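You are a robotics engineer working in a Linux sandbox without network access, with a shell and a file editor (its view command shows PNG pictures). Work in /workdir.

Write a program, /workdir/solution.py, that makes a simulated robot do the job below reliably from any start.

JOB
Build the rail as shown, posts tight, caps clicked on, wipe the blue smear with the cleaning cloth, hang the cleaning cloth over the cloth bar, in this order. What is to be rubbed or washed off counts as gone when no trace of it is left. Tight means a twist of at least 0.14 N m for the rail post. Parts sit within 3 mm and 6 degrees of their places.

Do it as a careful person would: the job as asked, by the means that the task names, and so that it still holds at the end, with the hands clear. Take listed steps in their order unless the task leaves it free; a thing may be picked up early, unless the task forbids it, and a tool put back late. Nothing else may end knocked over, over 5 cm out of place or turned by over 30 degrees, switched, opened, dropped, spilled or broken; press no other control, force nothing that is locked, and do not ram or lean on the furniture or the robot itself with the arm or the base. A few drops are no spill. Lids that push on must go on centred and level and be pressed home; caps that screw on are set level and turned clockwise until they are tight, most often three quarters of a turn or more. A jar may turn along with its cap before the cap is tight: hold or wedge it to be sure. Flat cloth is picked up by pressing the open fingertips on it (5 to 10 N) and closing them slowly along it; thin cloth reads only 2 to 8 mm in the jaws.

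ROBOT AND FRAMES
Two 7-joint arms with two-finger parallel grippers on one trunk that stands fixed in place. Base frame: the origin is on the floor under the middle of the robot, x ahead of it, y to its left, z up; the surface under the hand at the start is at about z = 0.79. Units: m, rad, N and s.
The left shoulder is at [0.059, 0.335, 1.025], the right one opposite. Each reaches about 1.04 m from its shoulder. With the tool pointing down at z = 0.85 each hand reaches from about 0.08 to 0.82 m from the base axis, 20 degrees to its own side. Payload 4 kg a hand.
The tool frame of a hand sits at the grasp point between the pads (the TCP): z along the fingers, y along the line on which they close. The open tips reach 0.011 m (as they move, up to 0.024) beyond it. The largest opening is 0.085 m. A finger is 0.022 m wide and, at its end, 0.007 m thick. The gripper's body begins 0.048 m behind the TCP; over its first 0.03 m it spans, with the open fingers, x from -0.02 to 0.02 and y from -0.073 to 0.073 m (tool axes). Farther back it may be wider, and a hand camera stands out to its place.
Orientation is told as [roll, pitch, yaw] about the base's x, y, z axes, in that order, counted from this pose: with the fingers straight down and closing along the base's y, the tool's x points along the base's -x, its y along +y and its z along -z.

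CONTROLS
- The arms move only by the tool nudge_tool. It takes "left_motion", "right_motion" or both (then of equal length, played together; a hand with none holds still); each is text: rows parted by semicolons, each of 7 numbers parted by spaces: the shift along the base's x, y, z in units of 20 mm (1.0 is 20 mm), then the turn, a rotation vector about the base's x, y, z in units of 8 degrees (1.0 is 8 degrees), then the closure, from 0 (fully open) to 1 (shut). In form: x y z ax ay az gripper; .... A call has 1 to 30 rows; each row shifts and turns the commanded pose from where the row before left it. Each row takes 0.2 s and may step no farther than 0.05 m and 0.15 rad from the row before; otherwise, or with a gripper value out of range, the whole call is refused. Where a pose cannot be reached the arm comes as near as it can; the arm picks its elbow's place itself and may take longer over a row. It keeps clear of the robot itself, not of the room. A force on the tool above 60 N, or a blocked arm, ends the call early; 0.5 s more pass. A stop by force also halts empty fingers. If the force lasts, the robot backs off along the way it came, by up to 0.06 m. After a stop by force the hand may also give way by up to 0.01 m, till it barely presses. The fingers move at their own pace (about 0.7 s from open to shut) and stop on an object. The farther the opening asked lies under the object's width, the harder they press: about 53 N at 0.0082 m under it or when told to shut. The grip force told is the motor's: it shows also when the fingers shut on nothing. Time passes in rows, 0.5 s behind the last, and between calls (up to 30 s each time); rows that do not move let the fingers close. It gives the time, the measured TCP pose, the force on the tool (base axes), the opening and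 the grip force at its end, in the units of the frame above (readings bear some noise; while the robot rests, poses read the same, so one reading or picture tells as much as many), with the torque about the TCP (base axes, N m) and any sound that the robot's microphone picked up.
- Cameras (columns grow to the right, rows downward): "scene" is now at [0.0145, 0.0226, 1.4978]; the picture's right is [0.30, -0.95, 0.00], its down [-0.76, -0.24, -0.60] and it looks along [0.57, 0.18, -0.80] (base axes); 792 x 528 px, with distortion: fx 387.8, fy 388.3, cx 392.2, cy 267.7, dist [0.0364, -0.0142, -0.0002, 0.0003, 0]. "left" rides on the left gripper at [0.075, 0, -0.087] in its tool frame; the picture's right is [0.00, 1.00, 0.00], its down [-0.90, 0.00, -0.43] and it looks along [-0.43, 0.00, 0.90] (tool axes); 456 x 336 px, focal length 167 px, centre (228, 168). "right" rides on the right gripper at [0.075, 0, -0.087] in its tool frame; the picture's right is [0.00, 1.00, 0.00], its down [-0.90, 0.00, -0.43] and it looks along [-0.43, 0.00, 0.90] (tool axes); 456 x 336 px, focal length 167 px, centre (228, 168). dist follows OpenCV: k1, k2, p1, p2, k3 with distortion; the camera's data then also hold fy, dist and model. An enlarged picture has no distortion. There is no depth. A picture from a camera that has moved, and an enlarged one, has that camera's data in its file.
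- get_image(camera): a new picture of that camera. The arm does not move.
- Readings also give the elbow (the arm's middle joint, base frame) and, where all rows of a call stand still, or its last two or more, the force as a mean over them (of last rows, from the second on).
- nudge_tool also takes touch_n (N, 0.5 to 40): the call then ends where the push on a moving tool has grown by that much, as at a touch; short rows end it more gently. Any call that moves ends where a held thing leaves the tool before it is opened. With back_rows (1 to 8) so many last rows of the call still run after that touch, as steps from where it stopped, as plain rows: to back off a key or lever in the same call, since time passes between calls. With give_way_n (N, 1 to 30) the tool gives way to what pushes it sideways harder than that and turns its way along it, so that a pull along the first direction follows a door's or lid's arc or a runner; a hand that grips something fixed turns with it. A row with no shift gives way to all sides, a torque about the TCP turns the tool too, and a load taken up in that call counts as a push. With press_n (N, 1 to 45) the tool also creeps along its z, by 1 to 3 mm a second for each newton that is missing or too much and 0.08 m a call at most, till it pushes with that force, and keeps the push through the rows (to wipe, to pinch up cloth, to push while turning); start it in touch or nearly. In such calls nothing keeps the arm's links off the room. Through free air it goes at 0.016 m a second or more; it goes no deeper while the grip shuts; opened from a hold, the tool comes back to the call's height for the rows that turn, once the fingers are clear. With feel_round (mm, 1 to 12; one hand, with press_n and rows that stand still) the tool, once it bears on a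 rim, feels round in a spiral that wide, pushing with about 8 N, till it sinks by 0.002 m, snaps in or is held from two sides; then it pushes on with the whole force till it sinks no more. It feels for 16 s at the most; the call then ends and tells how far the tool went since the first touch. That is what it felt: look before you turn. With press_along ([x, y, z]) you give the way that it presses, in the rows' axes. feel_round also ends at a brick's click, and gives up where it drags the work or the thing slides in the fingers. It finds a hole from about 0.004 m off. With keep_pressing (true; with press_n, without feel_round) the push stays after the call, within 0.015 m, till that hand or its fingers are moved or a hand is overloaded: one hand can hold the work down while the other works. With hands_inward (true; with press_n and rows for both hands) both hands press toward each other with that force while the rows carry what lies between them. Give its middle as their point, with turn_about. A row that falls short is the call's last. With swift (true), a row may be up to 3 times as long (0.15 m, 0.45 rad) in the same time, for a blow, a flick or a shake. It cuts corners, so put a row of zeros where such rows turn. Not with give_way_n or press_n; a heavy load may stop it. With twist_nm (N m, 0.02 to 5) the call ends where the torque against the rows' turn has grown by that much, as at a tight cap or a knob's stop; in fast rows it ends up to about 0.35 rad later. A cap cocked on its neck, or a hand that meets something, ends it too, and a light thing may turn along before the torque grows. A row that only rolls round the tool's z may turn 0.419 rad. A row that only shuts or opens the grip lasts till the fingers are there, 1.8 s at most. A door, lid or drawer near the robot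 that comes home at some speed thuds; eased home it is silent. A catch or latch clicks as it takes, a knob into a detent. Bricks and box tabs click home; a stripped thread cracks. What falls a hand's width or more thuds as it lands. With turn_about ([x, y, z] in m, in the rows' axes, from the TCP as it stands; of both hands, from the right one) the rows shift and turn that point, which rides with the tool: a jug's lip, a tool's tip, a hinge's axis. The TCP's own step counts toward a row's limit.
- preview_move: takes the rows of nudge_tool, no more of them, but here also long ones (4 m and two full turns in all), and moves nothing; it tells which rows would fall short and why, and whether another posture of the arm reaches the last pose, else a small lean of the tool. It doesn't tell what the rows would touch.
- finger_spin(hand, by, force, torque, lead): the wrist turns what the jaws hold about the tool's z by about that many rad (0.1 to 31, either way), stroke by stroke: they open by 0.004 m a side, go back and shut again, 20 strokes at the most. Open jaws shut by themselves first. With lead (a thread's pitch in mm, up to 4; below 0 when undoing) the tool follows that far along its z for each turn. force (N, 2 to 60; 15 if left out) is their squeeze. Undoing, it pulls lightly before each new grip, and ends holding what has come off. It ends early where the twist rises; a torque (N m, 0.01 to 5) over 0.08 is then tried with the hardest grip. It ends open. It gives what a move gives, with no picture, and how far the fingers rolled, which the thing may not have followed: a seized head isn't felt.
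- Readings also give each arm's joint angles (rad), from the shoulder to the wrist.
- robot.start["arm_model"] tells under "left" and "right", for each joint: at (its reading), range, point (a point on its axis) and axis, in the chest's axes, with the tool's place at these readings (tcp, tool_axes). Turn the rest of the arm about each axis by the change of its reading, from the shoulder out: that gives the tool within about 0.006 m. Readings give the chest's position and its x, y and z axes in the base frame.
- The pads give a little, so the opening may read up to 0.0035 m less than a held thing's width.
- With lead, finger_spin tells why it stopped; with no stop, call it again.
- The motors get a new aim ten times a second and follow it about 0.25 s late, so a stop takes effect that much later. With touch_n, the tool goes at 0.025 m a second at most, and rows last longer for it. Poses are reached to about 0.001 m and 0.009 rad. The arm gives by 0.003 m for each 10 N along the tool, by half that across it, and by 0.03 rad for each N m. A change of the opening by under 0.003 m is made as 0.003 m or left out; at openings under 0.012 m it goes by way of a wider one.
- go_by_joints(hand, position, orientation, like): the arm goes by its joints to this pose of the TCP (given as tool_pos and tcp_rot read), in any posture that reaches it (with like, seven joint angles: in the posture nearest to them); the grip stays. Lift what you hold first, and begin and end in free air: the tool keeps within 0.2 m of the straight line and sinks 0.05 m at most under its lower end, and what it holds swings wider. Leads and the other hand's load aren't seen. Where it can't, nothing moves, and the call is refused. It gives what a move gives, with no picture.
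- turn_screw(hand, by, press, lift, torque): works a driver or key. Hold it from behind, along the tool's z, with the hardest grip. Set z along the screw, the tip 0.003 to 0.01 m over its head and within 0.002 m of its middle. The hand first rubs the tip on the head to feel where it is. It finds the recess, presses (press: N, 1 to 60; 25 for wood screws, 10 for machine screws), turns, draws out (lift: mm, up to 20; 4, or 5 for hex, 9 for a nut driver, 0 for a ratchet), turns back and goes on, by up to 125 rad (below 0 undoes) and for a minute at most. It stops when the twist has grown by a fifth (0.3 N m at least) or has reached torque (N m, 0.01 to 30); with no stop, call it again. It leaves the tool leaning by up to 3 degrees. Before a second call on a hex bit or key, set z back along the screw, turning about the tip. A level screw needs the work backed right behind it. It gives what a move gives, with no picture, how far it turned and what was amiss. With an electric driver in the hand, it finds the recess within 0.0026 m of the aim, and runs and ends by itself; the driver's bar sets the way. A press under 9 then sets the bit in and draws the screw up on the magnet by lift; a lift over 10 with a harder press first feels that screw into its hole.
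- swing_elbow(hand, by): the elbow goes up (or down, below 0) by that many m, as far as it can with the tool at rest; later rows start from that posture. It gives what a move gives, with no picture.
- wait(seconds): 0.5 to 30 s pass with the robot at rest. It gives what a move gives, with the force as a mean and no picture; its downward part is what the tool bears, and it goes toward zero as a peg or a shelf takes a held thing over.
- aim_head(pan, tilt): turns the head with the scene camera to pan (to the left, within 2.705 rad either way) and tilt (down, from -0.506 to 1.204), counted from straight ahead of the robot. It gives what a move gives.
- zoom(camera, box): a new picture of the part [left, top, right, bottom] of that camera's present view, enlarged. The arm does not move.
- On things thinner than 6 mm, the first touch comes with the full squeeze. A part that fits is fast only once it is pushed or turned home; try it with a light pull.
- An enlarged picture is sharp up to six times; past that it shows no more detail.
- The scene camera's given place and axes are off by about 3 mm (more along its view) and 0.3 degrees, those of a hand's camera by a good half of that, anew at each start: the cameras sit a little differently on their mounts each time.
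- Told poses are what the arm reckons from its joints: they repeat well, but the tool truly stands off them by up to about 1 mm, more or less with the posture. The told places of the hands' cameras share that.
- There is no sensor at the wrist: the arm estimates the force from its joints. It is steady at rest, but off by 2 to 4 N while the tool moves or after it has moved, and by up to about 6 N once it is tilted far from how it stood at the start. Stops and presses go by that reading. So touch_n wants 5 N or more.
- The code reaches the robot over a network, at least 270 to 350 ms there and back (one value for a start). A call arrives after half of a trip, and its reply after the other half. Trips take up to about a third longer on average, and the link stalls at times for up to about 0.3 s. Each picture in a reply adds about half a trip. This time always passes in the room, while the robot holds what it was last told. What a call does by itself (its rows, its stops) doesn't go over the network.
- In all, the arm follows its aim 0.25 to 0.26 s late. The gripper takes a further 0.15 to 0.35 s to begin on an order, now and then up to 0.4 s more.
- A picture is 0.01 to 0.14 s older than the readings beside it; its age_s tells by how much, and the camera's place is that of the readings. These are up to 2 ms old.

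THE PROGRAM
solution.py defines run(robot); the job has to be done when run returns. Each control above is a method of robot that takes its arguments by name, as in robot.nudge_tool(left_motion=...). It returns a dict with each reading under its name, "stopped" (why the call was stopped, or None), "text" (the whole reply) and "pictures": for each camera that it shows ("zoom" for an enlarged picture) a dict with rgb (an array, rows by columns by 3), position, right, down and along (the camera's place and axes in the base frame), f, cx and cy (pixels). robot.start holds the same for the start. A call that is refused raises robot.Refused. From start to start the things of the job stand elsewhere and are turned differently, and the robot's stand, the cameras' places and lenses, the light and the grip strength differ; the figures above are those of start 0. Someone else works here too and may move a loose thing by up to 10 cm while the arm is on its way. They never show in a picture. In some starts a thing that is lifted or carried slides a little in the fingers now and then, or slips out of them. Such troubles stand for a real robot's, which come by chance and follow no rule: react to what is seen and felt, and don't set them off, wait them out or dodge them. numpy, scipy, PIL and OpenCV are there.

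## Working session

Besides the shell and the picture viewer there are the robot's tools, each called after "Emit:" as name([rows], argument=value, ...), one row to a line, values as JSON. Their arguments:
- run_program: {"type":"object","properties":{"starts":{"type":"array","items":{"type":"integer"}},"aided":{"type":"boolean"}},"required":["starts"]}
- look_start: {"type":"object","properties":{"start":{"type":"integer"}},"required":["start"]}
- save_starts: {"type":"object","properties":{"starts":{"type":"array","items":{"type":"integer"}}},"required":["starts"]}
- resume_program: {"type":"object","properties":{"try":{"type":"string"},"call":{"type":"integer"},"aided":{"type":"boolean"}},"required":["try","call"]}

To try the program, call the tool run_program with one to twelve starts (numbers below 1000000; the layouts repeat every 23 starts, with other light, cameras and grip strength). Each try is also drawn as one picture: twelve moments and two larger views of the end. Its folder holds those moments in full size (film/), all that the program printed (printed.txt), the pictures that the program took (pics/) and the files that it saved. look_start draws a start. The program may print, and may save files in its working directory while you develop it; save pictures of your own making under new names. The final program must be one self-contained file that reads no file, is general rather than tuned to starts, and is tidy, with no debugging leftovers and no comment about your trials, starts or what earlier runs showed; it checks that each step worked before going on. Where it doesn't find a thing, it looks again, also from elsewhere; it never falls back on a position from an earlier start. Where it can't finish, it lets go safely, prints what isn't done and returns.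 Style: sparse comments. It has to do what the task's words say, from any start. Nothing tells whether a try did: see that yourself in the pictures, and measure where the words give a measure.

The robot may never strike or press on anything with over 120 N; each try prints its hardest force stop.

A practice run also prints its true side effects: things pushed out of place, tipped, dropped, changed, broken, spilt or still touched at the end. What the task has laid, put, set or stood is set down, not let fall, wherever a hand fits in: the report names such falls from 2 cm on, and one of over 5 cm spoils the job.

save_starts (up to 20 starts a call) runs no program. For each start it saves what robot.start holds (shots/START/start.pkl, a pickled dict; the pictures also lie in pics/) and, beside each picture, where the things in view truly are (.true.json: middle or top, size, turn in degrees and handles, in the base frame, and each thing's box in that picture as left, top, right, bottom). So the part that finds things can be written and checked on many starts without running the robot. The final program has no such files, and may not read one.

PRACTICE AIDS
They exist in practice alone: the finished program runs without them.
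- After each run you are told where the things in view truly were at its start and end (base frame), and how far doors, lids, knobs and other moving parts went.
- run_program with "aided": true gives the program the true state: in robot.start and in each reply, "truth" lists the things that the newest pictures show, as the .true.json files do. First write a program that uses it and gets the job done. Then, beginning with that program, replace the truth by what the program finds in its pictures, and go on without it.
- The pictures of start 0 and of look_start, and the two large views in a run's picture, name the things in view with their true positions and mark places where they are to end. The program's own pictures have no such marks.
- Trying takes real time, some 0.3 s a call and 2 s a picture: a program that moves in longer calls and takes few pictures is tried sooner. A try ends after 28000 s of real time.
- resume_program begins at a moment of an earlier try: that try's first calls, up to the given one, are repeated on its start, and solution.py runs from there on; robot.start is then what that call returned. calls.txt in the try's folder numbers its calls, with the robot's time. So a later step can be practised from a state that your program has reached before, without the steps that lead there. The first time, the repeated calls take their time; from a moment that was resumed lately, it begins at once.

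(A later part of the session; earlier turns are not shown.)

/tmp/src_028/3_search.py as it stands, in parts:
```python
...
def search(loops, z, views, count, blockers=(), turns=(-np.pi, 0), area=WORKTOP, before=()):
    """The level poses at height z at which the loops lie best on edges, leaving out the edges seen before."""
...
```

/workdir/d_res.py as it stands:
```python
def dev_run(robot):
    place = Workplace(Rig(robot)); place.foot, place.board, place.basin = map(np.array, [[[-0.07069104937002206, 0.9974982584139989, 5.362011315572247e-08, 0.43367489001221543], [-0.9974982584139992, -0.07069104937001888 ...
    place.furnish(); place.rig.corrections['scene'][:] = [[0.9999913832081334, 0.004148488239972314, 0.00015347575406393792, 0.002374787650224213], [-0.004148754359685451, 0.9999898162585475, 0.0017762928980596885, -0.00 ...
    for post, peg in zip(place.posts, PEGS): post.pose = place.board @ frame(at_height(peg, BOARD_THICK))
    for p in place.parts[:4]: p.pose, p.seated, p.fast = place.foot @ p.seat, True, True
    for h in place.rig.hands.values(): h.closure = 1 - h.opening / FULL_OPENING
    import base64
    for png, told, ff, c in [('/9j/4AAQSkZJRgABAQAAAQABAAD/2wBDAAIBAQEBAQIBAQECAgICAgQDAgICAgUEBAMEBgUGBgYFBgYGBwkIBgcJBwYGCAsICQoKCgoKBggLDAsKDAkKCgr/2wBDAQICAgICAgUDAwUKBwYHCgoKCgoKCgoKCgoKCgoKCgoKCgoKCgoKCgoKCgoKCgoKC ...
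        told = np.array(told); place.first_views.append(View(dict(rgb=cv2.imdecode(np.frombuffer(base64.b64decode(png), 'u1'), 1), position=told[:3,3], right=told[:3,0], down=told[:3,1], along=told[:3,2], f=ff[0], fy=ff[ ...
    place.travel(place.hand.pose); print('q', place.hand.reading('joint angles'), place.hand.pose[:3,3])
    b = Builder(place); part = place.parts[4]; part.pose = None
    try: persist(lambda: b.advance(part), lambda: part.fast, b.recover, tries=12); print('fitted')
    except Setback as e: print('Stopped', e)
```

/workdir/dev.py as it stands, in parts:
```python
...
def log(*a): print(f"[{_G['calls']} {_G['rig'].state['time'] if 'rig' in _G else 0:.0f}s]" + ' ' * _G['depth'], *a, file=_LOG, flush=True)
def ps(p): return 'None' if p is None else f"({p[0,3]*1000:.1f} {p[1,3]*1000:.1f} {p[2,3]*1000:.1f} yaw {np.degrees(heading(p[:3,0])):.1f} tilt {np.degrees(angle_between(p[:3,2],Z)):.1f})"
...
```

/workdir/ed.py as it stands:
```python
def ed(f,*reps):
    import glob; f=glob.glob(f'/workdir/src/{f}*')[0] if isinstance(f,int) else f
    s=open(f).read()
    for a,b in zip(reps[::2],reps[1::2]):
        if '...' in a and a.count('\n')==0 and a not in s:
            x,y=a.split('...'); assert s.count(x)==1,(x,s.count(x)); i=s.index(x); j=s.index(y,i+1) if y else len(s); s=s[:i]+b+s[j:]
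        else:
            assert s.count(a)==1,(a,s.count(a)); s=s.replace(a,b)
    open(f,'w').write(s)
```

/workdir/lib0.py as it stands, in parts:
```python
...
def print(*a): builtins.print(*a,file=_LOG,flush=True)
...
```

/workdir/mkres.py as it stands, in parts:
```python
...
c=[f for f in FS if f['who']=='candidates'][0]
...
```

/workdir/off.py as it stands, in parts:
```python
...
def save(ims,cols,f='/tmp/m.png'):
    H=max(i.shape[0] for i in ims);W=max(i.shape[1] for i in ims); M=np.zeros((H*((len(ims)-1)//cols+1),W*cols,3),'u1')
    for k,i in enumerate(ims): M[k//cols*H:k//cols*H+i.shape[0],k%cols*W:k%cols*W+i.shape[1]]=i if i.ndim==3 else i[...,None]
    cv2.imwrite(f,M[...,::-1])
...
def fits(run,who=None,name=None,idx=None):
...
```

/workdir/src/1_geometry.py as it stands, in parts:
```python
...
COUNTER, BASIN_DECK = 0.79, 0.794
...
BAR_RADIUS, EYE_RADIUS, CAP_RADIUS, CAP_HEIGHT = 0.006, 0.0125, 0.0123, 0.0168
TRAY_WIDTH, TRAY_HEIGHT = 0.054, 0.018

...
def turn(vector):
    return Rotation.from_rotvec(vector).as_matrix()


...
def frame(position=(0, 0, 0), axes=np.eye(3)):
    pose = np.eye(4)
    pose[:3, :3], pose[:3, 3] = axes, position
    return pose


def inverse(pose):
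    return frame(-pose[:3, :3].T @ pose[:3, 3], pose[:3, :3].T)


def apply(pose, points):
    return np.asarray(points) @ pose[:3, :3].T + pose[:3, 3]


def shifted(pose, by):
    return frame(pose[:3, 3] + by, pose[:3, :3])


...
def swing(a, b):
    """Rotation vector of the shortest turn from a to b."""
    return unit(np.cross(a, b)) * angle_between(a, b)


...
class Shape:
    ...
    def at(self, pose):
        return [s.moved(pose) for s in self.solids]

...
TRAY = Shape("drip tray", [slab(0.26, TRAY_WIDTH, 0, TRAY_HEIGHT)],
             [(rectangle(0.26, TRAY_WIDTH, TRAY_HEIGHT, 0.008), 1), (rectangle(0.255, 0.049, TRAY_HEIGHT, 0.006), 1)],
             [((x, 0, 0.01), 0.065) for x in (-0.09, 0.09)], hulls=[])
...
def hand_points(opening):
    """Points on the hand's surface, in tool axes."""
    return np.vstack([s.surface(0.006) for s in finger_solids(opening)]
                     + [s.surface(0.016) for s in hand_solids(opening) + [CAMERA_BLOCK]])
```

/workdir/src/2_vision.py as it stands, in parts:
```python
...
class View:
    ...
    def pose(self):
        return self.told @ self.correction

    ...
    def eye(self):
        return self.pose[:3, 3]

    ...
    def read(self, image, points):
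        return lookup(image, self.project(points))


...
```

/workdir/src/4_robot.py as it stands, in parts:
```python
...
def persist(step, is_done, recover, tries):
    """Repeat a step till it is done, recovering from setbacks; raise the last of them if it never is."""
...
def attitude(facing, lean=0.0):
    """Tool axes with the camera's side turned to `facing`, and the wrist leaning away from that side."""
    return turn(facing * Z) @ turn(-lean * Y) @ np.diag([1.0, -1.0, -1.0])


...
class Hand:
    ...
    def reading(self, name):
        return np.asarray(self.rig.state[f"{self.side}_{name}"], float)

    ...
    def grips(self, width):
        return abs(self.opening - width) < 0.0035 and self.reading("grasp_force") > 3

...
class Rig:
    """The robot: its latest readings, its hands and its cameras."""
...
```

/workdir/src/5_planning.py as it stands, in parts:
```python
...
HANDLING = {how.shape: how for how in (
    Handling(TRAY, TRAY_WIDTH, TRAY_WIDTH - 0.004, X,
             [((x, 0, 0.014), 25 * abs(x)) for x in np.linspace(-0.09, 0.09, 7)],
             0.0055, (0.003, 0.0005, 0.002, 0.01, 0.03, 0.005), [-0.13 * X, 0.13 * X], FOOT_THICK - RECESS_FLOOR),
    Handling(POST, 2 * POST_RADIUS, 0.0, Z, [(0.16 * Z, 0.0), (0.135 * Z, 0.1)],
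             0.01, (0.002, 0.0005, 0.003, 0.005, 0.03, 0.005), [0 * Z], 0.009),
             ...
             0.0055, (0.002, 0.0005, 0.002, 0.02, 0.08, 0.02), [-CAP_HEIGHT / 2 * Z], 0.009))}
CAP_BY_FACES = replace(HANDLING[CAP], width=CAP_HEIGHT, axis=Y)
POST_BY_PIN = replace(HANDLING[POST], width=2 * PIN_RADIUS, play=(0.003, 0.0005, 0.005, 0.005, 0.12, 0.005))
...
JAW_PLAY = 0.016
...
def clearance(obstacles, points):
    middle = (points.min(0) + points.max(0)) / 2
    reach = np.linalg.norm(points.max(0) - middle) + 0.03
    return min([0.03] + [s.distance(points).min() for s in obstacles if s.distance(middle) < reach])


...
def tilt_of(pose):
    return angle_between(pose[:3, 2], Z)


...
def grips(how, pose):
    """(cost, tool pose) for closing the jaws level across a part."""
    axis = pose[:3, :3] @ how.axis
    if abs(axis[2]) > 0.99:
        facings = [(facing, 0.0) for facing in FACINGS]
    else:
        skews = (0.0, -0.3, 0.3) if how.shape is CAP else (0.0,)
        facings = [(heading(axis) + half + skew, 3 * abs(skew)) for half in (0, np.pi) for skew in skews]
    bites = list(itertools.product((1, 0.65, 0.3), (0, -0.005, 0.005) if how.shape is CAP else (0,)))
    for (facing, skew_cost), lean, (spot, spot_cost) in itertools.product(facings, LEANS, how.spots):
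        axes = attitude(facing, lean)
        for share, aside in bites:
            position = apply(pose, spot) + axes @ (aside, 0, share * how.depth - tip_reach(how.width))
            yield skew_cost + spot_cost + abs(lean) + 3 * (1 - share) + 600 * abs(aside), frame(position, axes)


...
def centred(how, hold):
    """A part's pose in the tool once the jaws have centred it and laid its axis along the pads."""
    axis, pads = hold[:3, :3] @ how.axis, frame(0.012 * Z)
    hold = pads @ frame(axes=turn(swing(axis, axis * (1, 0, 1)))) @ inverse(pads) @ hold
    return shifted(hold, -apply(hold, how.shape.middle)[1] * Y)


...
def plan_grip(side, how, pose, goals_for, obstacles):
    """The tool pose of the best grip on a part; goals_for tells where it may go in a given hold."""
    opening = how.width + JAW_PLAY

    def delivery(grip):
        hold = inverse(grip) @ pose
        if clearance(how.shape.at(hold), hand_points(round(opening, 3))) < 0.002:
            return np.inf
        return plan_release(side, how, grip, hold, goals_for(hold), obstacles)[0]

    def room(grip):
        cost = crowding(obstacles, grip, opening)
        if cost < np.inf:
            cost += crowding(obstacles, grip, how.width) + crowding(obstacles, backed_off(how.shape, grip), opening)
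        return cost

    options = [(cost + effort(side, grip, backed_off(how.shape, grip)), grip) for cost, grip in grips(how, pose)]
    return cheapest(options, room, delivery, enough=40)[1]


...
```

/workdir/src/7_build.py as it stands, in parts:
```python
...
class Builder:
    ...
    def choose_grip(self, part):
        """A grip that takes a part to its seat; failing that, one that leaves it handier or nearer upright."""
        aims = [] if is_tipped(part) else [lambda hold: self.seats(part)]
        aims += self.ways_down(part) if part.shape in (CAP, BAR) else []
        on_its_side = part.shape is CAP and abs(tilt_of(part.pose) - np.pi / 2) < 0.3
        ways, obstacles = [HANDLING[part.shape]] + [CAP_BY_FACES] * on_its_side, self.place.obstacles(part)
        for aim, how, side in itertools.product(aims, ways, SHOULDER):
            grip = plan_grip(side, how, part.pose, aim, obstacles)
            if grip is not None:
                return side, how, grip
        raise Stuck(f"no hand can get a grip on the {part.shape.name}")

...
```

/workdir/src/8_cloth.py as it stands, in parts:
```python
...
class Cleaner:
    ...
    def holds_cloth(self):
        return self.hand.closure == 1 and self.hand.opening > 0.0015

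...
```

View /tmp/m.png

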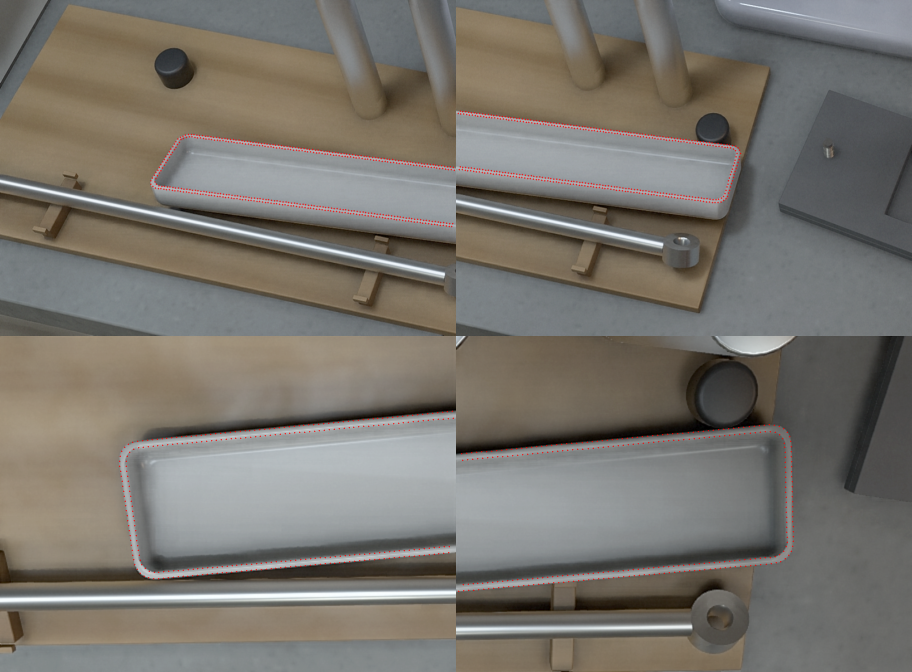

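```bash
cd /workdir && python3 - <<'E'
from ed import ed
ed(1,'TRAY_WIDTH, TRAY_HEIGHT = 0.054, 0.018','TRAY_WIDTH, TRAY_HEIGHT, TRAY_WALL = 0.054, 0.018, 0.0025')
ed(5,'''CAP_BY_FACES =''','''TRAY_BY_WALL = replace(HANDLING[TRAY], width=TRAY_WALL, squeeze=0.0,
                       spots=[(spot + side * (TRAY_WIDTH - TRAY_WALL) / 2 * Y, cost)
                              for spot, cost in HANDLING[TRAY].spots for side in (-1, 1)])
CAP_BY_FACES =''',
'''    """(cost, tool pose) for closing the jaws level across a part."""
    axis = pose[:3, :3] @ how.axis
''','''    """(cost, tool pose) for closing the jaws across a part."""
    axis = pose[:3, :3] @ how.axis
    slope = turn(swing(Z, pose[:3, 2]) * (how.shape is TRAY and tilt_of(pose) > 0.1))
''','''        axes = attitude(facing, lean)
''','''        axes = slope @ attitude(facing, lean)
''','''    """A part's pose in the tool once the jaws have centred it and laid its axis along the pads."""
    axis, pads = hold[:3, :3] @ how.axis, frame(0.012 * Z)
    hold = pads @ frame(axes=turn(swing(axis, axis * (1, 0, 1)))) @ inverse(pads) @ hold
    return shifted(hold, -apply(hold, how.shape.middle)[1] * Y)
''','''    """A part's pose in the tool once the jaws have centred it and laid it along the pads."""
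    axis, pads = hold[:3, :3] @ how.axis, frame(0.012 * Z)
    twist = swing(hold[:3, 1], hold[1, 1] * Y) if how.shape is TRAY else swing(axis, axis * (1, 0, 1))
    hold = pads @ frame(axes=turn(twist)) @ inverse(pads) @ hold
    return shifted(hold, -min((apply(hold, spot)[1] for spot, _ in how.spots), key=abs) * Y)
''','''    opening = how.width + JAW_PLAY

    def delivery(grip):
        hold = inverse(grip) @ pose
        if clearance(how.shape.at(hold), hand_points(round(opening, 3))) < 0.002:
''','''    opening = how.width + JAW_PLAY
    body = hand_points(round(opening, 3))
    if how is TRAY_BY_WALL:
        body = body[body[:, 2] < 0]

    def delivery(grip):
        hold = inverse(grip) @ pose
        if clearance(how.shape.at(hold), body) < 0.002:
''')
ed(7,'''        ways, obstacles = [HANDLING[part.shape]] + [CAP_BY_FACES] * on_its_side, self.place.obstacles(part)
''','''        ways = [HANDLING[part.shape]] + [CAP_BY_FACES] * on_its_side + [TRAY_BY_WALL] * (part.shape is TRAY)
        obstacles = self.place.obstacles(part)
''')
ed(4,'''        return abs(self.opening - width) < 0.0035 and self.reading("grasp_force") > 3''','''        return max(width - 0.0035, 0.0008) < self.opening < width + 0.0035 and self.reading("grasp_force") > 3''')
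E
python3 mkres.py 031_start238 0 > d_res.py && sed -i 's/^    b = Builder(place)/    place.bar.pose = place.board @ frame((0,-0.066,0.024)); place.parts[4].pose = frame((0.386,0.231,0.806)); place.parts[5].pose = frame((0.452,0.498,0.806))\n&/' d_res.py && ./mk dev.py d_res.py; cut -c1-260 d_fault.py; cut -c1-260 cov.py
```

```text
1936 solution.py
# fault injection: drop parts on purpose (practice only)
_call2 = Rig.call
_F = {}
def _faulty(self, name, **k):
    side = 'left' if 'left_motion' in k else 'right' if 'right_motion' in k else None
    h = self.hands[side] if side else None
    if h and h.part and len(k) == 1:
        rng = _F['rng']; idx = _F['place'].parts.index(h.part); rows = [r.split() for r in k[side + '_motion'].split(';')]
        for j, r in enumerate(rows):
            if idx not in _F['plan']: break
            _F['plan'][idx] -= 0.02 * np.linalg.norm(np.array(r[:3], float))
            if _F['plan'][idx] < 0:
                del _F['plan'][idx]; c = rows[0][6]; o = 1 - (h.part.how.width + 0.004) / 0.085
                rows = rows[:j] + [q[:6] + [f'{o:.4f}'] for q in rows[j:j + 3]]
                log('FAULT drop', h.part.shape.name, ps(h.pose @ h.hold), j)
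                _call2(self, name, **{side + '_motion': '; '.join(' '.join(q) for q in rows)})
                return dict(_call2(self, name, **{side + '_motion': '0 0 0 0 0 0 ' + c}), stopped='the held thing left the tool (fault)')
    return _call2(self, name, **k)
def dev_run(robot):
    rng = np.random.default_rng(int(robot.start['pictures']['scene']['rgb'].sum()))
    place = Workplace(Rig(robot)); b = Builder(place)
    plan = {int(rng.integers(1, 3)): rng.uniform(0.04, 0.22), int(rng.choice([0, 3])): rng.uniform(0.05, 0.45), int(rng.integers(4, 6)): rng.uniform(0.05, 0.45)}
    _F.update(rng=rng, place=place, plan=plan); log('PLAN', plan); Rig.call = _faulty
    try: place.prepare(); b.build(); print('built')
    except Setback as e: print('Stopped', e)
import sys
exec(open('/workdir/off.py').read())
p,b=offplace(18); f=list(fits('021_start18',who=['candidates']))[-1]
CL=[c.moved(inverse(p.basin)) for c in clutter(f['views'][1],apply(p.board,plan_grid(((-0.4,0.12),(0.11,0.4)),0)),f['blockers'])]
goals=lambda b,c,hold:([] if is_tipped(c) else b.seats(c))+[(20+20*r+k,q) for r,w in CAP_RESTS for k,q in b.cap_rests(r,w,hold)]
rng=np.random.default_rng(int(sys.argv[1])); n=0
while n<int(sys.argv[2]):
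    s=rng.integers(23); k=rng.integers(4,6); p,b=offplace(s,k); p.fixtures+=[c.moved(p.basin) for c in CL]
    caps=[t['centre'] for t in truths(s) if t['name']=='end cap']
    if not caps: continue
    pos=np.array(caps[rng.integers(len(caps))])+rng.uniform(0.02,0.1)*level(rng.uniform(0,7))
    tilt=rng.choice([0,90,90,180]); onb=BOARD.at(p.board)[0].distance(at_height(pos,0.794))<0
    pos[2]=COUNTER+onb*BOARD_THICK+(CAP_RADIUS if tilt==90 else CAP_HEIGHT/2)
    c=p.parts[k]; yaw=rng.uniform(-180,180); c.pose=frame(pos,turn(np.radians(yaw)*Z)@turn(np.radians(tilt)*Y))
    if clearance(p.obstacles(c),CAP.at(c.pose)[0].surface(0.003))<-0.0003 or not p.is_over_counter(pos,0.01): continue
    n+=1; t=time.time(); out=''
    head=f"{s} k{k} b{np.round(apply(inverse(p.board),pos)[:2]*1000)} w{np.round(pos[:2]*1000)} yaw {yaw:.0f} tilt {tilt}"
    try:
        for it in range(6):
            side,how,g=b.choose_grip(c); hold=inverse(g)@c.pose; r=plan_release(side,how,g,hold,goals(b,c,hold),p.obstacles(c),limit=1.1)
            e=r[1]@hold; out+=f" | {side[0]} w{how.width*1000:.0f} l{180-np.degrees(tilt_of(g)):.0f} h{hold[2,3]*1000:.0f} -> t{np.degrees(tilt_of(e)):.0f} y{np.degrees(heading(e[:3,2])):.0f}"
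            if e[2,3]>0.9: out+=' SEAT'; break
            rest=min((0,np.pi/2,np.pi),key=lambda a:abs(a-tilt_of(e)))
            c.pose=frame(at_height(e[:3,3],COUNTER+BOARD_THICK+(CAP_RADIUS if rest==np.pi/2 else CAP_HEIGHT/2)),turn(heading(e[:3,2])*Z)@turn(rest*Y))
    except Setback as e: out+=' NO GRIP'
    print(head,out,f'{time.time()-t:.0f}s',flush=True)
```

Emit:
resume_program(try="031_start238", call=91)

```text
start 238: the program ran to its end; ended at 198 s after 54 calls; force stops 0; side effects: none; picture: runs/032_start238/film.png
truly, at the start (base frame, m): rail foot middle [0.401, -0.042, 0.804], turned -99.0 degrees; cloth bar middle [0.33, 0.41, 0.814], turned -90.0 degrees; drip tray middle [0.394, 0.41, 0.807], turned -90.0 degrees; rail post middle [0.458, 0.34, 0.899], turned -90.0 degrees; end cap middle [0.386, 0.231, 0.806], turned -57.0 degrees; rail post middle [0.458, 0.27, 0.899], turned -90.0 degrees; end cap middle [0.452, 0.498, 0.806], turned 86.0 degrees; cleaning cloth middle [0.764, -0.401, 0.808], its own corners [[0.797, -0.413, 0.801], [0.784, -0.437, 0.812], [0.721, -0.425, 0.81], [0.714, -0.412, 0.798]], 15% lying open; blue smear middle [0.655, -0.385, 0.794], turned -90.0 degrees; parts board middle [0.4, 0.41, 0.801], turned -90.0 degrees
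truly, at the end (base frame, m): rail foot middle [0.402, -0.042, 0.804], turned -99.0 degrees; cloth bar middle [0.334, 0.41, 0.814], turned -90.0 degrees; drip tray middle [0.402, -0.042, 0.807], turned -99.0 degrees; rail post middle [0.458, 0.34, 0.899], turned -90.0 degrees; end cap middle [0.426, 0.229, 0.806], turned -61.0 degrees; rail post middle [0.458, 0.27, 0.899], turned -90.0 degrees; end cap middle [0.452, 0.498, 0.806], turned 86.0 degrees; cleaning cloth middle [0.764, -0.401, 0.808], its own corners [[0.797, -0.413, 0.801], [0.784, -0.437, 0.812], [0.721, -0.425, 0.81], [0.714, -0.412, 0.798]], 15% lying open; blue smear middle [0.655, -0.385, 0.794], turned -90.0 degrees; parts board middle [0.4, 0.41, 0.801], turned -90.0 degrees; right mirror door middle [0.867, -0.27, 1.499], turned to 0.0 degrees (shut 0.0, open 105.0)
truly, parts that move: right mirror door turns from 0 (shut) to 105 (open) degrees: 0 at the start, 0 to 0 on the way, 0 at the end; top drawer slides from 0 (shut) to 420 (open) mm: 0 at the start, 0 to 0 on the way, 0 at the end; flip plug turns from 0 (shut) to 90 (open) degrees: 90 at the start, 90 to 90 on the way, 90 at the end; left cupboard door turns from 0 (shut) to 100 (open) degrees: 0 at the start, 0 to 0 on the way, 0 at the end
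fitted
```

```bash
cd /workdir && n=$(grep -n "pick drip" runs/032_start238/log.txt | head -1 | cut -d: -f1); ./lg 032_start238 $n $((n+50)) 130 | head -24; for d in runs/0[12][0-9]_start* runs/031*; do [ -f $d/log.txt ] && grep -q FAULT $d/log.txt 2>/dev/null || grep -H "has slipped\|left the tool" $d/log.txt 2>/dev/null | grep -o "^runs/[0-9a-z_]*\|the [a-z ]* has slipped" | tr '\n' ' ' | sed 's/runs\/[0-9a-z_]* runs\//\n/g'; done | sort | uniq -c
```

```text
[16 152s] pick drip tray
[16 152s]  plan_grip left drip tray w0.054 (375.8 330.4 804.4 yaw -85.8 tilt 15.5)
[16 152s]   -> (376.7 420.7 831.9 yaw 94.2 tilt 164.5)
[17 156s]  ~ nudge l (379.1 170.6 1090.1 yaw 18.5 tilt 179.8) w0.0698 g0.0 
[18 160s]  ~ nudge l (390.7 421.7 879.7 yaw 94.6 tilt 164.6) w0.0698 g0.0  (x1)
[22 160s]  fit#3 pick drip tray v4 (375.6 330.6 804.6 yaw -85.8 tilt 15.5) d=[-0.2  0.1  0.1] q=0.46
[23 165s]  ~ nudge l (376.4 420.5 832.5 yaw 94.1 tilt 164.7) w0.0698 g0.0 {'touch_n': 9.0}
[27 171s]  ~ nudge l (376.9 421.1 867.4 yaw 94.1 tilt 164.8) w0.0538 g20.8  (x4)
[27 171s] insert drip tray (408.5 48.8 827.8 yaw 80.9 tilt 179.8)
[28 176s]  ~ nudge l (407.1 48.2 855.5 yaw 80.8 tilt 179.7) w0.0538 g21.4 
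[33 176s]  fit#4 measured rail foot v3 (401.4 -42.0 791.0 yaw -98.9 tilt 0.2) d=[ 7.4 -1.3 -0. ] q=0.67
[36 182s]  ~ nudge l (415.6 48.4 837.9 yaw 80.8 tilt 179.7) w0.0538 g21.3 
[41 182s]  fit#5 measured rail foot v3 (401.6 -42.1 791.0 yaw -98.9 tilt 0.2) d=[ 0.2 -0.1 -0. ] q=0.71
[44 187s]  ~ nudge l (415.9 47.7 838.6 yaw 80.8 tilt 179.7) w0.0538 g21.0 
[45 191s]  ~ nudge l (416.2 47.4 826.9 yaw 80.8 tilt 179.6) w0.0538 g21.4 {'touch_n': 6.0}
[45 191s]  ! stopped in row 18 (left hand): the force on the tool changed by as much as was asked
[50 191s]  fit#6 measured rail foot v3 (401.9 -41.8 791.0 yaw -98.9 tilt 0.2) d=[ 0.3  0.2 -0. ] q=0.60
[52 191s]  let_go
[53 196s]   ~ nudge l (416.1 47.4 826.9 yaw 80.8 tilt 179.6) w0.0706 g0.1 
[54 198s]   ~ nudge l (415.4 47.0 876.9 yaw 80.7 tilt 179.5) w0.0706 g0.1  (x1)
[54 198s] FINISHED
      1 
      2 020_start1 
      1 021_start13 
      2 022_start10 
      1 022_start40 
      1 022_start8 
      2 028_start116 the end cap has slipped 
      1 031_start238 the drip tray has slipped 
      1 031_start239 the end cap has slipped 
      1 031_start249 the end cap has slipped 
      1 031_start250 the drip tray has slipped 
```

```bash
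cd /workdir && echo "HANDLING[TRAY] = TRAY_BY_WALL" >> d_res.py && ./mk dev.py d_res.py; for r in 020_start1 021_start13 022_start10 022_start40 022_start8; do echo $r; grep -B1 "left the tool" runs/$r/log.txt | grep "~" | sed 's/ F\[[^]]*\]//; s/ q\[.*//' ; grep "left the tool\| insert " runs/$r/log.txt | grep -B1 "left the tool" | grep -o "insert [a-z ]*"; done
```

```text
1937 solution.py
020_start1
[367 743s]  ~ nudge l (321.2 410.3 856.3 yaw -88.7 tilt 168.5) w0.0000 g42.5
[415 807s]  ~ nudge l (319.8 409.9 856.1 yaw -88.6 tilt 168.4) w0.0000 g42.4
insert rail post
021_start13
[255 591s]  ~ nudge l (332.7 414.6 862.1 yaw 89.2 tilt 162.9) w0.0000 g43.8
insert rail post
022_start10
[89 125s]  ~ nudge l (433.0 358.8 860.8 yaw 91.6 tilt 179.6) w0.0504 g0.0
[116 161s]  ~ nudge l (433.8 359.0 866.0 yaw 91.6 tilt 179.8) w0.0500 g0.2
insert drip tray 
022_start40
insert end cap 
022_start8
[263 613s]  ~ nudge l (332.8 279.1 861.2 yaw 87.6 tilt 163.1) w0.0000 g38.8
insert cloth bar 
```

Emit:
resume_program(try="031_start238", call=91)

```text
start 238: the program ran to its end; ended at 209 s after 63 calls; force stops 0; side effects: none; picture: runs/033_start238/film.png
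truly, at the start (base frame, m): rail foot middle [0.401, -0.042, 0.804], turned -99.0 degrees; cloth bar middle [0.33, 0.41, 0.814], turned -90.0 degrees; drip tray middle [0.394, 0.41, 0.807], turned -90.0 degrees; rail post middle [0.458, 0.34, 0.899], turned -90.0 degrees; end cap middle [0.386, 0.231, 0.806], turned -57.0 degrees; rail post middle [0.458, 0.27, 0.899], turned -90.0 degrees; end cap middle [0.452, 0.498, 0.806], turned 86.0 degrees; cleaning cloth middle [0.764, -0.401, 0.808], its own corners [[0.797, -0.413, 0.801], [0.784, -0.437, 0.812], [0.721, -0.425, 0.81], [0.714, -0.412, 0.798]], 15% lying open; blue smear middle [0.655, -0.385, 0.794], turned -90.0 degrees; parts board middle [0.4, 0.41, 0.801], turned -90.0 degrees
truly, at the end (base frame, m): rail foot middle [0.401, -0.042, 0.804], turned -99.0 degrees; cloth bar middle [0.334, 0.41, 0.814], turned -90.0 degrees; drip tray middle [0.402, -0.042, 0.807], turned -99.0 degrees; rail post middle [0.458, 0.34, 0.899], turned -90.0 degrees; end cap middle [0.427, 0.229, 0.806], turned -61.0 degrees; rail post middle [0.458, 0.27, 0.899], turned -90.0 degrees; end cap middle [0.452, 0.498, 0.806], turned 86.0 degrees; cleaning cloth middle [0.764, -0.401, 0.808], its own corners [[0.797, -0.413, 0.801], [0.784, -0.437, 0.812], [0.721, -0.425, 0.81], [0.714, -0.412, 0.798]], 15% lying open; blue smear middle [0.655, -0.385, 0.794], turned -90.0 degrees; parts board middle [0.4, 0.41, 0.801], turned -90.0 degrees; right mirror door middle [0.867, -0.27, 1.499], turned to 0.0 degrees (shut 0.0, open 105.0); flip plug middle [0.784, -0.063, 0.638], turned to 90.0 degrees (shut 0.0, open 90.0)
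truly, parts that move: right mirror door turns from 0 (shut) to 105 (open) degrees: 0 at the start, 0 to 0 on the way, 0 at the end; top drawer slides from 0 (shut) to 420 (open) mm: 0 at the start, 0 to 0 on the way, 0 at the end; flip plug turns from 0 (shut) to 90 (open) degrees: 90 at the start, 90 to 90 on the way, 90 at the end; left cupboard door turns from 0 (shut) to 100 (open) degrees: 0 at the start, 0 to 0 on the way, 0 at the end
fitted
```

```bash
cd /workdir && n=$(grep -n "pick drip" runs/033_start238/log.txt | head -1 | cut -d: -f1); ./lg 033_start238 $n $((n+50)) 130 | head -24
```

```text
[16 151s] pick drip tray
[16 151s]  plan_grip left drip tray w0.0025 (375.9 330.5 804.6 yaw -85.8 tilt 15.5)
[16 151s]   -> (402.6 422.7 828.9 yaw 94.2 tilt 164.5)
[17 157s]  ~ nudge l (379.0 170.8 1089.8 yaw 18.8 tilt 179.8) w0.0183 g0.0 
[18 161s]  ~ nudge l (416.0 424.2 877.0 yaw 94.0 tilt 164.3) w0.0183 g0.1  (x1)
[22 161s]  fit#3 pick drip tray v4 (375.8 330.3 804.6 yaw -85.7 tilt 15.5) d=[-0.1 -0.1  0. ] q=0.57
[23 166s]  ~ nudge l (403.2 422.2 829.2 yaw 94.5 tilt 164.4) w0.0183 g0.0 {'touch_n': 9.0}
[29 174s]  ~ nudge l (402.3 423.1 864.3 yaw 94.5 tilt 164.5) w0.0027 g49.4  (x6)
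[29 174s] insert drip tray (433.8 44.1 831.2 yaw 80.9 tilt 179.8)
[30 180s]  ~ nudge l (434.4 42.8 859.3 yaw 80.6 tilt 179.6) w0.0027 g49.7 
[35 180s]  fit#4 measured rail foot v3 (401.5 -42.0 791.0 yaw -98.9 tilt 0.2) d=[ 7.5 -1.3 -0. ] q=0.59
[38 185s]  ~ nudge l (440.9 42.7 842.8 yaw 81.2 tilt 179.6) w0.0027 g50.0 
[43 185s]  fit#5 measured rail foot v3 (401.8 -42.0 791.0 yaw -98.9 tilt 0.2) d=[ 0.2 -0.  -0. ] q=0.70
[46 190s]  ~ nudge l (440.9 43.2 842.8 yaw 81.2 tilt 179.6) w0.0027 g49.4 
[53 197s]  ~ nudge l (440.7 43.2 842.9 yaw 80.9 tilt 179.5) w0.0027 g49.9  (x7)
[54 202s]  ~ nudge l (441.3 43.1 829.9 yaw 80.9 tilt 179.6) w0.0027 g49.6 {'touch_n': 6.0}
[54 202s]  ! stopped in row 18 (left hand): the force on the tool changed by as much as was asked
[59 202s]  fit#6 measured rail foot v3 (401.9 -41.8 791.0 yaw -98.9 tilt 0.2) d=[ 0.2  0.2 -0. ] q=0.62
[61 202s]  let_go
[62 207s]   ~ nudge l (441.3 43.1 830.0 yaw 80.9 tilt 179.6) w0.0187 g0.1 
[63 209s]   ~ nudge l (440.9 42.9 880.5 yaw 80.9 tilt 179.6) w0.0187 g0.1  (x1)
[63 209s] FINISHED
```

```bash
cd /workdir && python3 - <<'E'
import re,glob,os
for d in sorted(glob.glob('runs/0[123]*_start*')):
    if not os.path.exists(d+'/log.txt'): continue
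    L=open(d+'/log.txt').read().split('\n')
    if any('FAULT' in l for l in L): continue
    cur=None; last=None
    for i,l in enumerate(L):
        m=re.search(r'\] *(pick|tighten|wipe|take_cloth|drape)( [a-z ]*)?',l)
        if m: cur=m.group(0)[1:].strip()
        r=re.search(r' w(-?[\d.]+) g([\d.]+)',l)
        if r and '~ nudge' in l:
            w,g=float(r[1]),float(r[2])
            if cur=='pick rail post' and last and last[0]>0.02 and last[1]>30 and w<0.02:
                print(d, cur); print('\n'.join(re.sub(r' F\[[^]]*\]| q\[.*','',x)[:110] for x in L[i-1:i+5]))
            last=(w,g)
    n=sum(' take_cloth' in l for l in L)
    if n>1: print(d,'take_cloth x',n)
E
./sb 024 9 | tr '\n' '|' | sed 's/|== runs\//\n/g; s/ yaw[^)]*//g'
```

```text
runs/020_start3 take_cloth x 8
runs/022_start19 pick rail post
[204 409s]  ~ nudge l (448.5 392.9 971.7 yaw 15.0 tilt 179.7) w0.0248 g49.1
[205 411s]  ~ nudge l (448.5 393.0 1006.0 yaw 15.0 tilt 179.7) w0.0077 g48.7
[205 411s] insert rail post (437.6 168.3 982.3 yaw -22.5 tilt 179.8)
[206 414s]  ~ nudge l (437.0 168.0 1013.5 yaw -22.5 tilt 179.1) w0.0084 g47.7
[209 414s]  fit#33 measured rail foot v1 (418.4 -17.0 790.0 yaw -95.9 tilt 0.0) d=[ 0.2 -0.3  0. ] q=0.70
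[211 414s]  fit#34 measure_hold rail post v4 (429.4 172.4 839.5 yaw -125.9 tilt 2.6) d=[-8.7  2.2 -0.7] q=0.21
== runs/024_start0|[141  FAULT drop rail post (457.2 369.1 831.9) 1|[143  the rail post has slipped|[284  FAULT drop cloth bar (330.2 510.3 849.8) 4|[285  ! heard: thud|[286  the cloth bar has slipped|[414  FAULT drop end cap (285.6 537.6 833.9) 8|[416  the end cap has slipped
024_start1|[89  stopped in row 6 (left hand): the held thing left the tool|[94  the drip tray has slipped|[175  FAULT drop rail post (441.2 182.4 833.7) 1|[177  the rail post has slipped|[215  no hand can get a grip on the rail post x5
024_start12|[87  FAULT drop drip tray (387.8 406.1 832.5) 8|[88  ! heard: thud|[89  the drip tray has slipped|[187  the drip tray is not to be found|[202  no hand can get a grip on the drip tray x4
024_start13|[206  FAULT drop rail post (459.4 339.1 832.9) 1|[208  the rail post has slipped|[350  FAULT drop cloth bar (341.0 411.0 849.2) 5|[352  the cloth bar has slipped|[466  the cloth bar is not to be found|[528  the left hand did not get where it was sent x11
024_start2|[205  FAULT drop rail post (457.8 290.4 833.0) 1|[207  the rail post has slipped|[274  FAULT drop cloth bar (330.5 360.0 849.4) 7|[276  the cloth bar has slipped|[396  FAULT drop end cap (481.6 452.3 841.3) 13|[397  ! heard: thud|[398  the end cap has slipped
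024_start3|[87  FAULT drop drip tray (451.8 355.2 832.3) 14|[89  ! heard: thud|[89  the held thing left the tool (fault)|[93  the drip tray is not seen well in the hand x9|[177  no hand can get a grip on the drip tray x5
024_start5|[88  FAULT drop drip tray (444.0 360.0 832.0) 5|[90  the drip tray has slipped|[236  FAULT drop rail post (480.1 204.9 836.0) 2|[238  the rail post has slipped|[302  the cloth bar has slipped|[420  the end cap is not where it was|[448  FAULT drop end cap (624.9 245.6 832.1) 2|[450  the end cap has slipped
024_start7|[212  FAULT drop rail post (505.8 308.1 836.0) 0|[214  the rail post has slipped|[280  FAULT drop cloth bar (380.7 459.5 848.9) 12|[282  the cloth bar has slipped|
```

```bash
cd /workdir && cat > mkcl.py <<'E'
# mkcl.py run dist : harness that resumes before the hanging and drops the cloth after so much way (practice only)
import sys,subprocess,re
run,dist=sys.argv[1],float(sys.argv[2])
s=subprocess.run(['python3','mkres.py',run,'6'],capture_output=True,text=True).stdout
s=s[:s.index('    import base64')]
s+=f'''    place.hand = place.rig.hands['right']; c = Cleaner(place); c.smear = apply(place.basin, (-0.106, -0.243, 0.004)); c.wiped = True; left = [{dist}]
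    _call2 = Rig.call
    def faulty(self, name, **k):
        if left and 'right_motion' in k and c.holds_cloth():
            rows = [r.split() for r in k['right_motion'].split(';')]
            for j, r in enumerate(rows):
                left[0] -= 0.02 * np.linalg.norm(np.array(r[:3], float))
                if left[0] < 0:
                    left.pop(); _call2(self, name, right_motion='; '.join(' '.join(q) for q in rows[:j] + [r[:6] + ['0.7']])); log('FAULT drop', ps(c.hand.pose))
                    _call2(self, 'wait', seconds=1)
                    return dict(_call2(self, name, right_motion='0 0 0 0 0 0 1'), stopped='the held thing left the tool (fault)')
        return _call2(self, name, **k)
    Rig.call = faulty
    try: persist(c.hang, lambda: c.hung, c.recover, tries=8); print('hung')
    except Setback as e: print('Stopped', e)
'''
open('d_res.py','w').write(s)
print(re.search(r'\[(\d+) \d+s\] take_cloth',open(f'runs/{run}/log.txt').read())[1])
E
python3 mkcl.py 031_start234 0.5 && ./mk dev.py d_res.py; n=$(grep -n "take_cloth" runs/031_start234/log.txt | head -1 | cut -d: -f1); sed -n "$n,\$p" runs/031_start234/log.txt | grep "~" | sed 's/ F\[[^]]*\]//; s/ q\[.*//'
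```

```text
409
1943 solution.py
[410 812s]  ~ nudge r (673.7 -282.7 960.7 yaw -0.2 tilt 165.5) w0.0499 g0.0
[411 815s]  ~ nudge r (841.3 -230.9 874.5 yaw 0.1 tilt 151.4) w0.0499 g0.0
[412 818s]  ~ nudge r (840.7 -231.5 827.1 yaw 0.1 tilt 151.3) w0.0499 g0.3
[413 821s]  ~ nudge r (840.7 -231.6 828.6 yaw 0.4 tilt 151.2) w0.0090 g42.3
[414 822s]  ~ nudge r (839.6 -230.8 874.8 yaw -0.3 tilt 151.8) w0.0086 g42.9
[415 826s]  ~ nudge r (752.8 -231.5 1101.4 yaw -0.0 tilt 145.6) w0.0086 g42.4
[418 832s]  ~ nudge r (523.0 34.3 1130.7 yaw 86.9 tilt 148.3) w0.0074 g40.9
[422 836s]  ~ nudge r (395.4 75.5 1120.5 yaw 86.9 tilt 174.5) w0.0074 g40.7
[423 840s]  ~ nudge r (418.1 75.6 1020.2 yaw 86.8 tilt 173.9) w0.0074 g41.1
[424 842s]  ~ nudge r (418.2 75.5 1019.9 yaw 86.8 tilt 173.9) w0.0296 g0.0
[425 845s]  ~ nudge r (418.3 -318.4 1130.5 yaw 2.5 tilt 179.7) w0.0296 g0.1
[426 850s]  ~ wait r (418.3 -317.7 1130.3 yaw 2.6 tilt 179.7) w0.0296 g0.0
```

Emit:
resume_program(try="031_start234", call=409)

```text
start 234: the program ran to its end; ended at 1003 s after 98 calls; force stops 0; side effects: none; picture: runs/034_start234/film.png
truly, at the start (base frame, m): rail foot middle [0.455, 0.046, 0.804], turned 87.0 degrees; cloth bar middle [0.38, 0.51, 0.814], turned -90.0 degrees; drip tray middle [0.441, 0.413, 0.807], turned 87.0 degrees; rail post middle [0.508, 0.44, 0.899], turned -90.0 degrees; end cap middle [0.335, 0.567, 0.798], turned -67.0 degrees; rail post middle [0.508, 0.37, 0.899], turned -90.0 degrees; end cap middle [0.509, 0.624, 0.806], turned 54.0 degrees; cleaning cloth middle [0.814, -0.301, 0.808], its own corners [[0.847, -0.313, 0.801], [0.834, -0.337, 0.812], [0.771, -0.325, 0.81], [0.764, -0.312, 0.798]], 15% lying open; blue smear middle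 [0.705, -0.285, 0.794], turned -90.0 degrees; parts board middle [0.45, 0.51, 0.801], turned -90.0 degrees
truly, at the end (base frame, m): rail foot middle [0.455, 0.046, 0.804], turned 87.0 degrees; cloth bar middle [0.454, 0.046, 0.99], turned -93.0 degrees; drip tray middle [0.454, 0.046, 0.807], turned 87.0 degrees; rail post middle [0.465, 0.232, 0.906], turned -122.0 degrees; end cap middle [0.465, 0.232, 1.005], turned -85.0 degrees; rail post middle [0.444, -0.14, 0.906], turned -138.0 degrees; end cap middle [0.444, -0.14, 1.005], turned -29.0 degrees; cleaning cloth middle [0.822, 0.001, 0.667], its own corners [[0.856, 0.084, 0.661], [0.727, -0.031, 0.686], [0.764, -0.075, 0.686], [0.839, -0.001, 0.651]], 20% lying open; parts board middle [0.45, 0.51, 0.801], turned -90.0 degrees
truly, parts that move: top drawer slides from 0 (shut) to 420 (open) mm: 0 at the start, 0 to 0 on the way, 0 at the end; middle drawer slides from 0 (shut) to 420 (open) mm: 0 at the start, 0 to 0 on the way, 0 at the end; flip plug turns from 0 (shut) to 90 (open) degrees: 90 at the start, 90 to 90 on the way, 90 at the end; left cupboard door turns from 0 (shut) to 100 (open) degrees: 0 at the start, 0 to 0 on the way, 0 at the end; right cupboard door turns from 0 (shut) to 100 (open) degrees: 0 at the start, 0 to 0 on the way, 0 at the end; tap lever turns from 0 (shut) to 24 (open) degrees: -0 at the start, -0 to -0 on the way, -0 at the end; right mirror door turns from 0 (shut) to 105 (open) degrees: 0 at the start, 0 to 0 on the way, 0 at the end; tap swivel turns from -45 (shut) to 45 (open) degrees: -0 at the start, -0 to -0 on the way, -0 at the end
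Stopped the jaws did not close on the cleaning cloth
```

```bash
cd /workdir && cat > cl <<'E'
#!/bin/bash
n=$(grep -n "FAULT" runs/$1/log.txt | head -1 | cut -d: -f1); sed -n "$n,\$p" runs/$1/log.txt | grep -v "\-> \|stopped in row" | sed 's/ F\[[^]]*\]//; s/ q\[.*//; s/^\[\([0-9]*\) [0-9]*s\] */\1 /; s/~ nudge r //' | cut -c1-100 | head -${2:-30}
E
chmod +x cl; ./cl 034_start234
```

```text
17 FAULT drop (633.2 -58.8 1111.1 yaw 56.4 tilt 149.9)
18 ~ wait r (633.2 -58.8 1111.0 yaw 56.5 tilt 149.9) w0.0261 g0.0
19 (633.2 -58.8 1111.0 yaw 56.5 tilt 149.9) w0.0000 g34.4
19 SETBACK the held thing left the tool (fault)
19 recover
20 (633.2 -58.8 1111.0 yaw 56.5 tilt 149.9) w0.0347 g0.0
21 (633.2 -58.8 1111.0 yaw 56.5 tilt 149.9) w0.0347 g0.0
21 take_cloth
21 find_cloth
23 cloth#4 3688 [0.6916 0.0067 0.804 ] [ 0.6287 -0.0815  0.804 ] [0.7566 0.0906 0.804 ]
24 (561.6 6.6 959.5 yaw -0.1 tilt 165.6) w0.0347 g0.1
25 cloth#5 1949 [ 0.7377 -0.0041  0.808 ] [ 0.6836 -0.0673  0.808 ] [0.7776 0.0587 0.808 ]
26 (561.3 7.0 960.0 yaw 0.1 tilt 165.7) w0.0499 g0.0
27 (746.6 34.1 871.8 yaw -0.0 tilt 151.3) w0.0499 g0.1
28 (747.1 35.2 714.4 yaw -0.0 tilt 151.1) w0.0499 g0.1
29 (746.8 35.1 713.9 yaw -0.0 tilt 151.1) w0.0000 g33.4
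30 (745.5 33.3 878.8 yaw 0.2 tilt 151.5) w0.0000 g33.1
30 SETBACK the jaws did not close on the cleaning cloth
30 recover
31 (745.8 33.7 879.0 yaw 0.2 tilt 151.4) w0.0347 g0.1
32 (745.9 34.0 918.4 yaw 0.2 tilt 151.4) w0.0347 g0.1
32 take_cloth
32 find_cloth
34 cloth#6 3613 [0.692 0.007 0.804] [ 0.6286 -0.0815  0.804 ] [0.7586 0.0886 0.804 ]
35 (561.6 6.6 960.0 yaw -0.1 tilt 165.8) w0.0347 g0.1
36 cloth#7 1978 [ 0.7378 -0.0047  0.808 ] [ 0.684 -0.069  0.808] [0.778 0.059 0.808]
37 (562.0 6.8 959.6 yaw -0.1 tilt 165.8) w0.0499 g0.0
38 (741.4 25.3 873.3 yaw -0.2 tilt 151.5) w0.0499 g0.1
39 (742.3 26.0 714.5 yaw -0.2 tilt 151.6) w0.0499 g0.0
40 (741.8 25.3 714.0 yaw 0.0 tilt 151.9) w0.0000 g25.3
```

```bash
cd /workdir && cat > t1.py <<'E'
exec(open('/workdir/off.py').read())
F=list(fits('034_start234',idx=[4,5]))
g=lambda v: cv2.resize((255*(v.rgb/255)**0.7).astype('u1'),(504,336),interpolation=cv2.INTER_AREA)
save([g(F[0]['views'][0]),g(F[1]['views'][0])],2)
E
python3 t1.py
```

```text
(no output)
```

View /tmp/m.png

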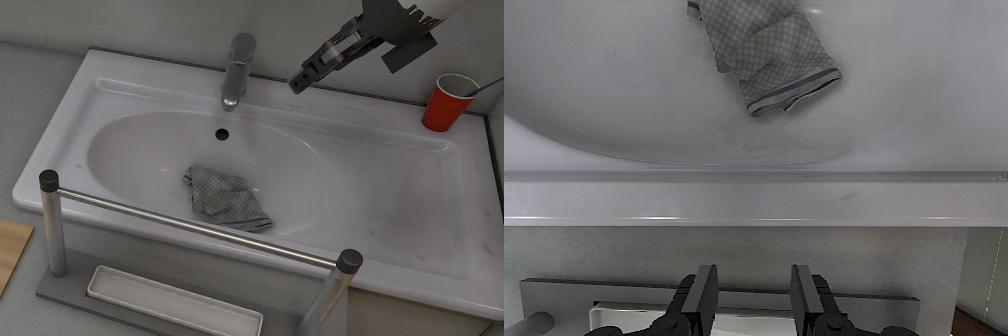

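```bash
cd /workdir && cat > t1.py <<'E'
exec(open('/workdir/off.py').read())
F=list(fits('034_start234',idx=[4,5])); b=np.array([0.705+.106,-0.285+.243,0])
def bp(v,u,w,z=BASIN_DECK):
    uv=np.array([u,w])*np.array(v.rgb.shape[1::-1])/(504,336); d=v.pose[:3,:3]@np.array([*((uv-v.centre)/v.f),1]); return v.eye+d*(z-v.eye[2])/d[2]-b
for p in [(88,158),(100,130),(150,112),(200,112),(260,126),(300,148),(322,175),(100,190)]: print(p,bp(F[0]['views'][0],*p))
for p in [(0,103),(100,148),(200,163),(280,162),(340,148)]: print(p,bp(F[1]['views'][0],*p))
E
python3 t1.py
```

```text
(88, 158) [-0.0795  0.312   0.794 ]
(100, 130) [0.0029 0.3136 0.794 ]
(150, 112) [0.0851 0.2321 0.794 ]
(200, 112) [0.1146 0.1345 0.794 ]
(260, 126) [0.1067 0.0122 0.794 ]
(300, 148) [ 0.0648 -0.069   0.794 ]
(322, 175) [ 0.0028 -0.1134  0.794 ]
(100, 190) [-0.1517  0.2662  0.794 ]
(0, 103) [-0.1086  0.2855  0.794 ]
(100, 148) [-0.1527  0.197   0.794 ]
(200, 163) [-0.168   0.1009  0.794 ]
(280, 162) [-0.1669  0.0226  0.794 ]
(340, 148) [-0.1526 -0.0352  0.794 ]
```

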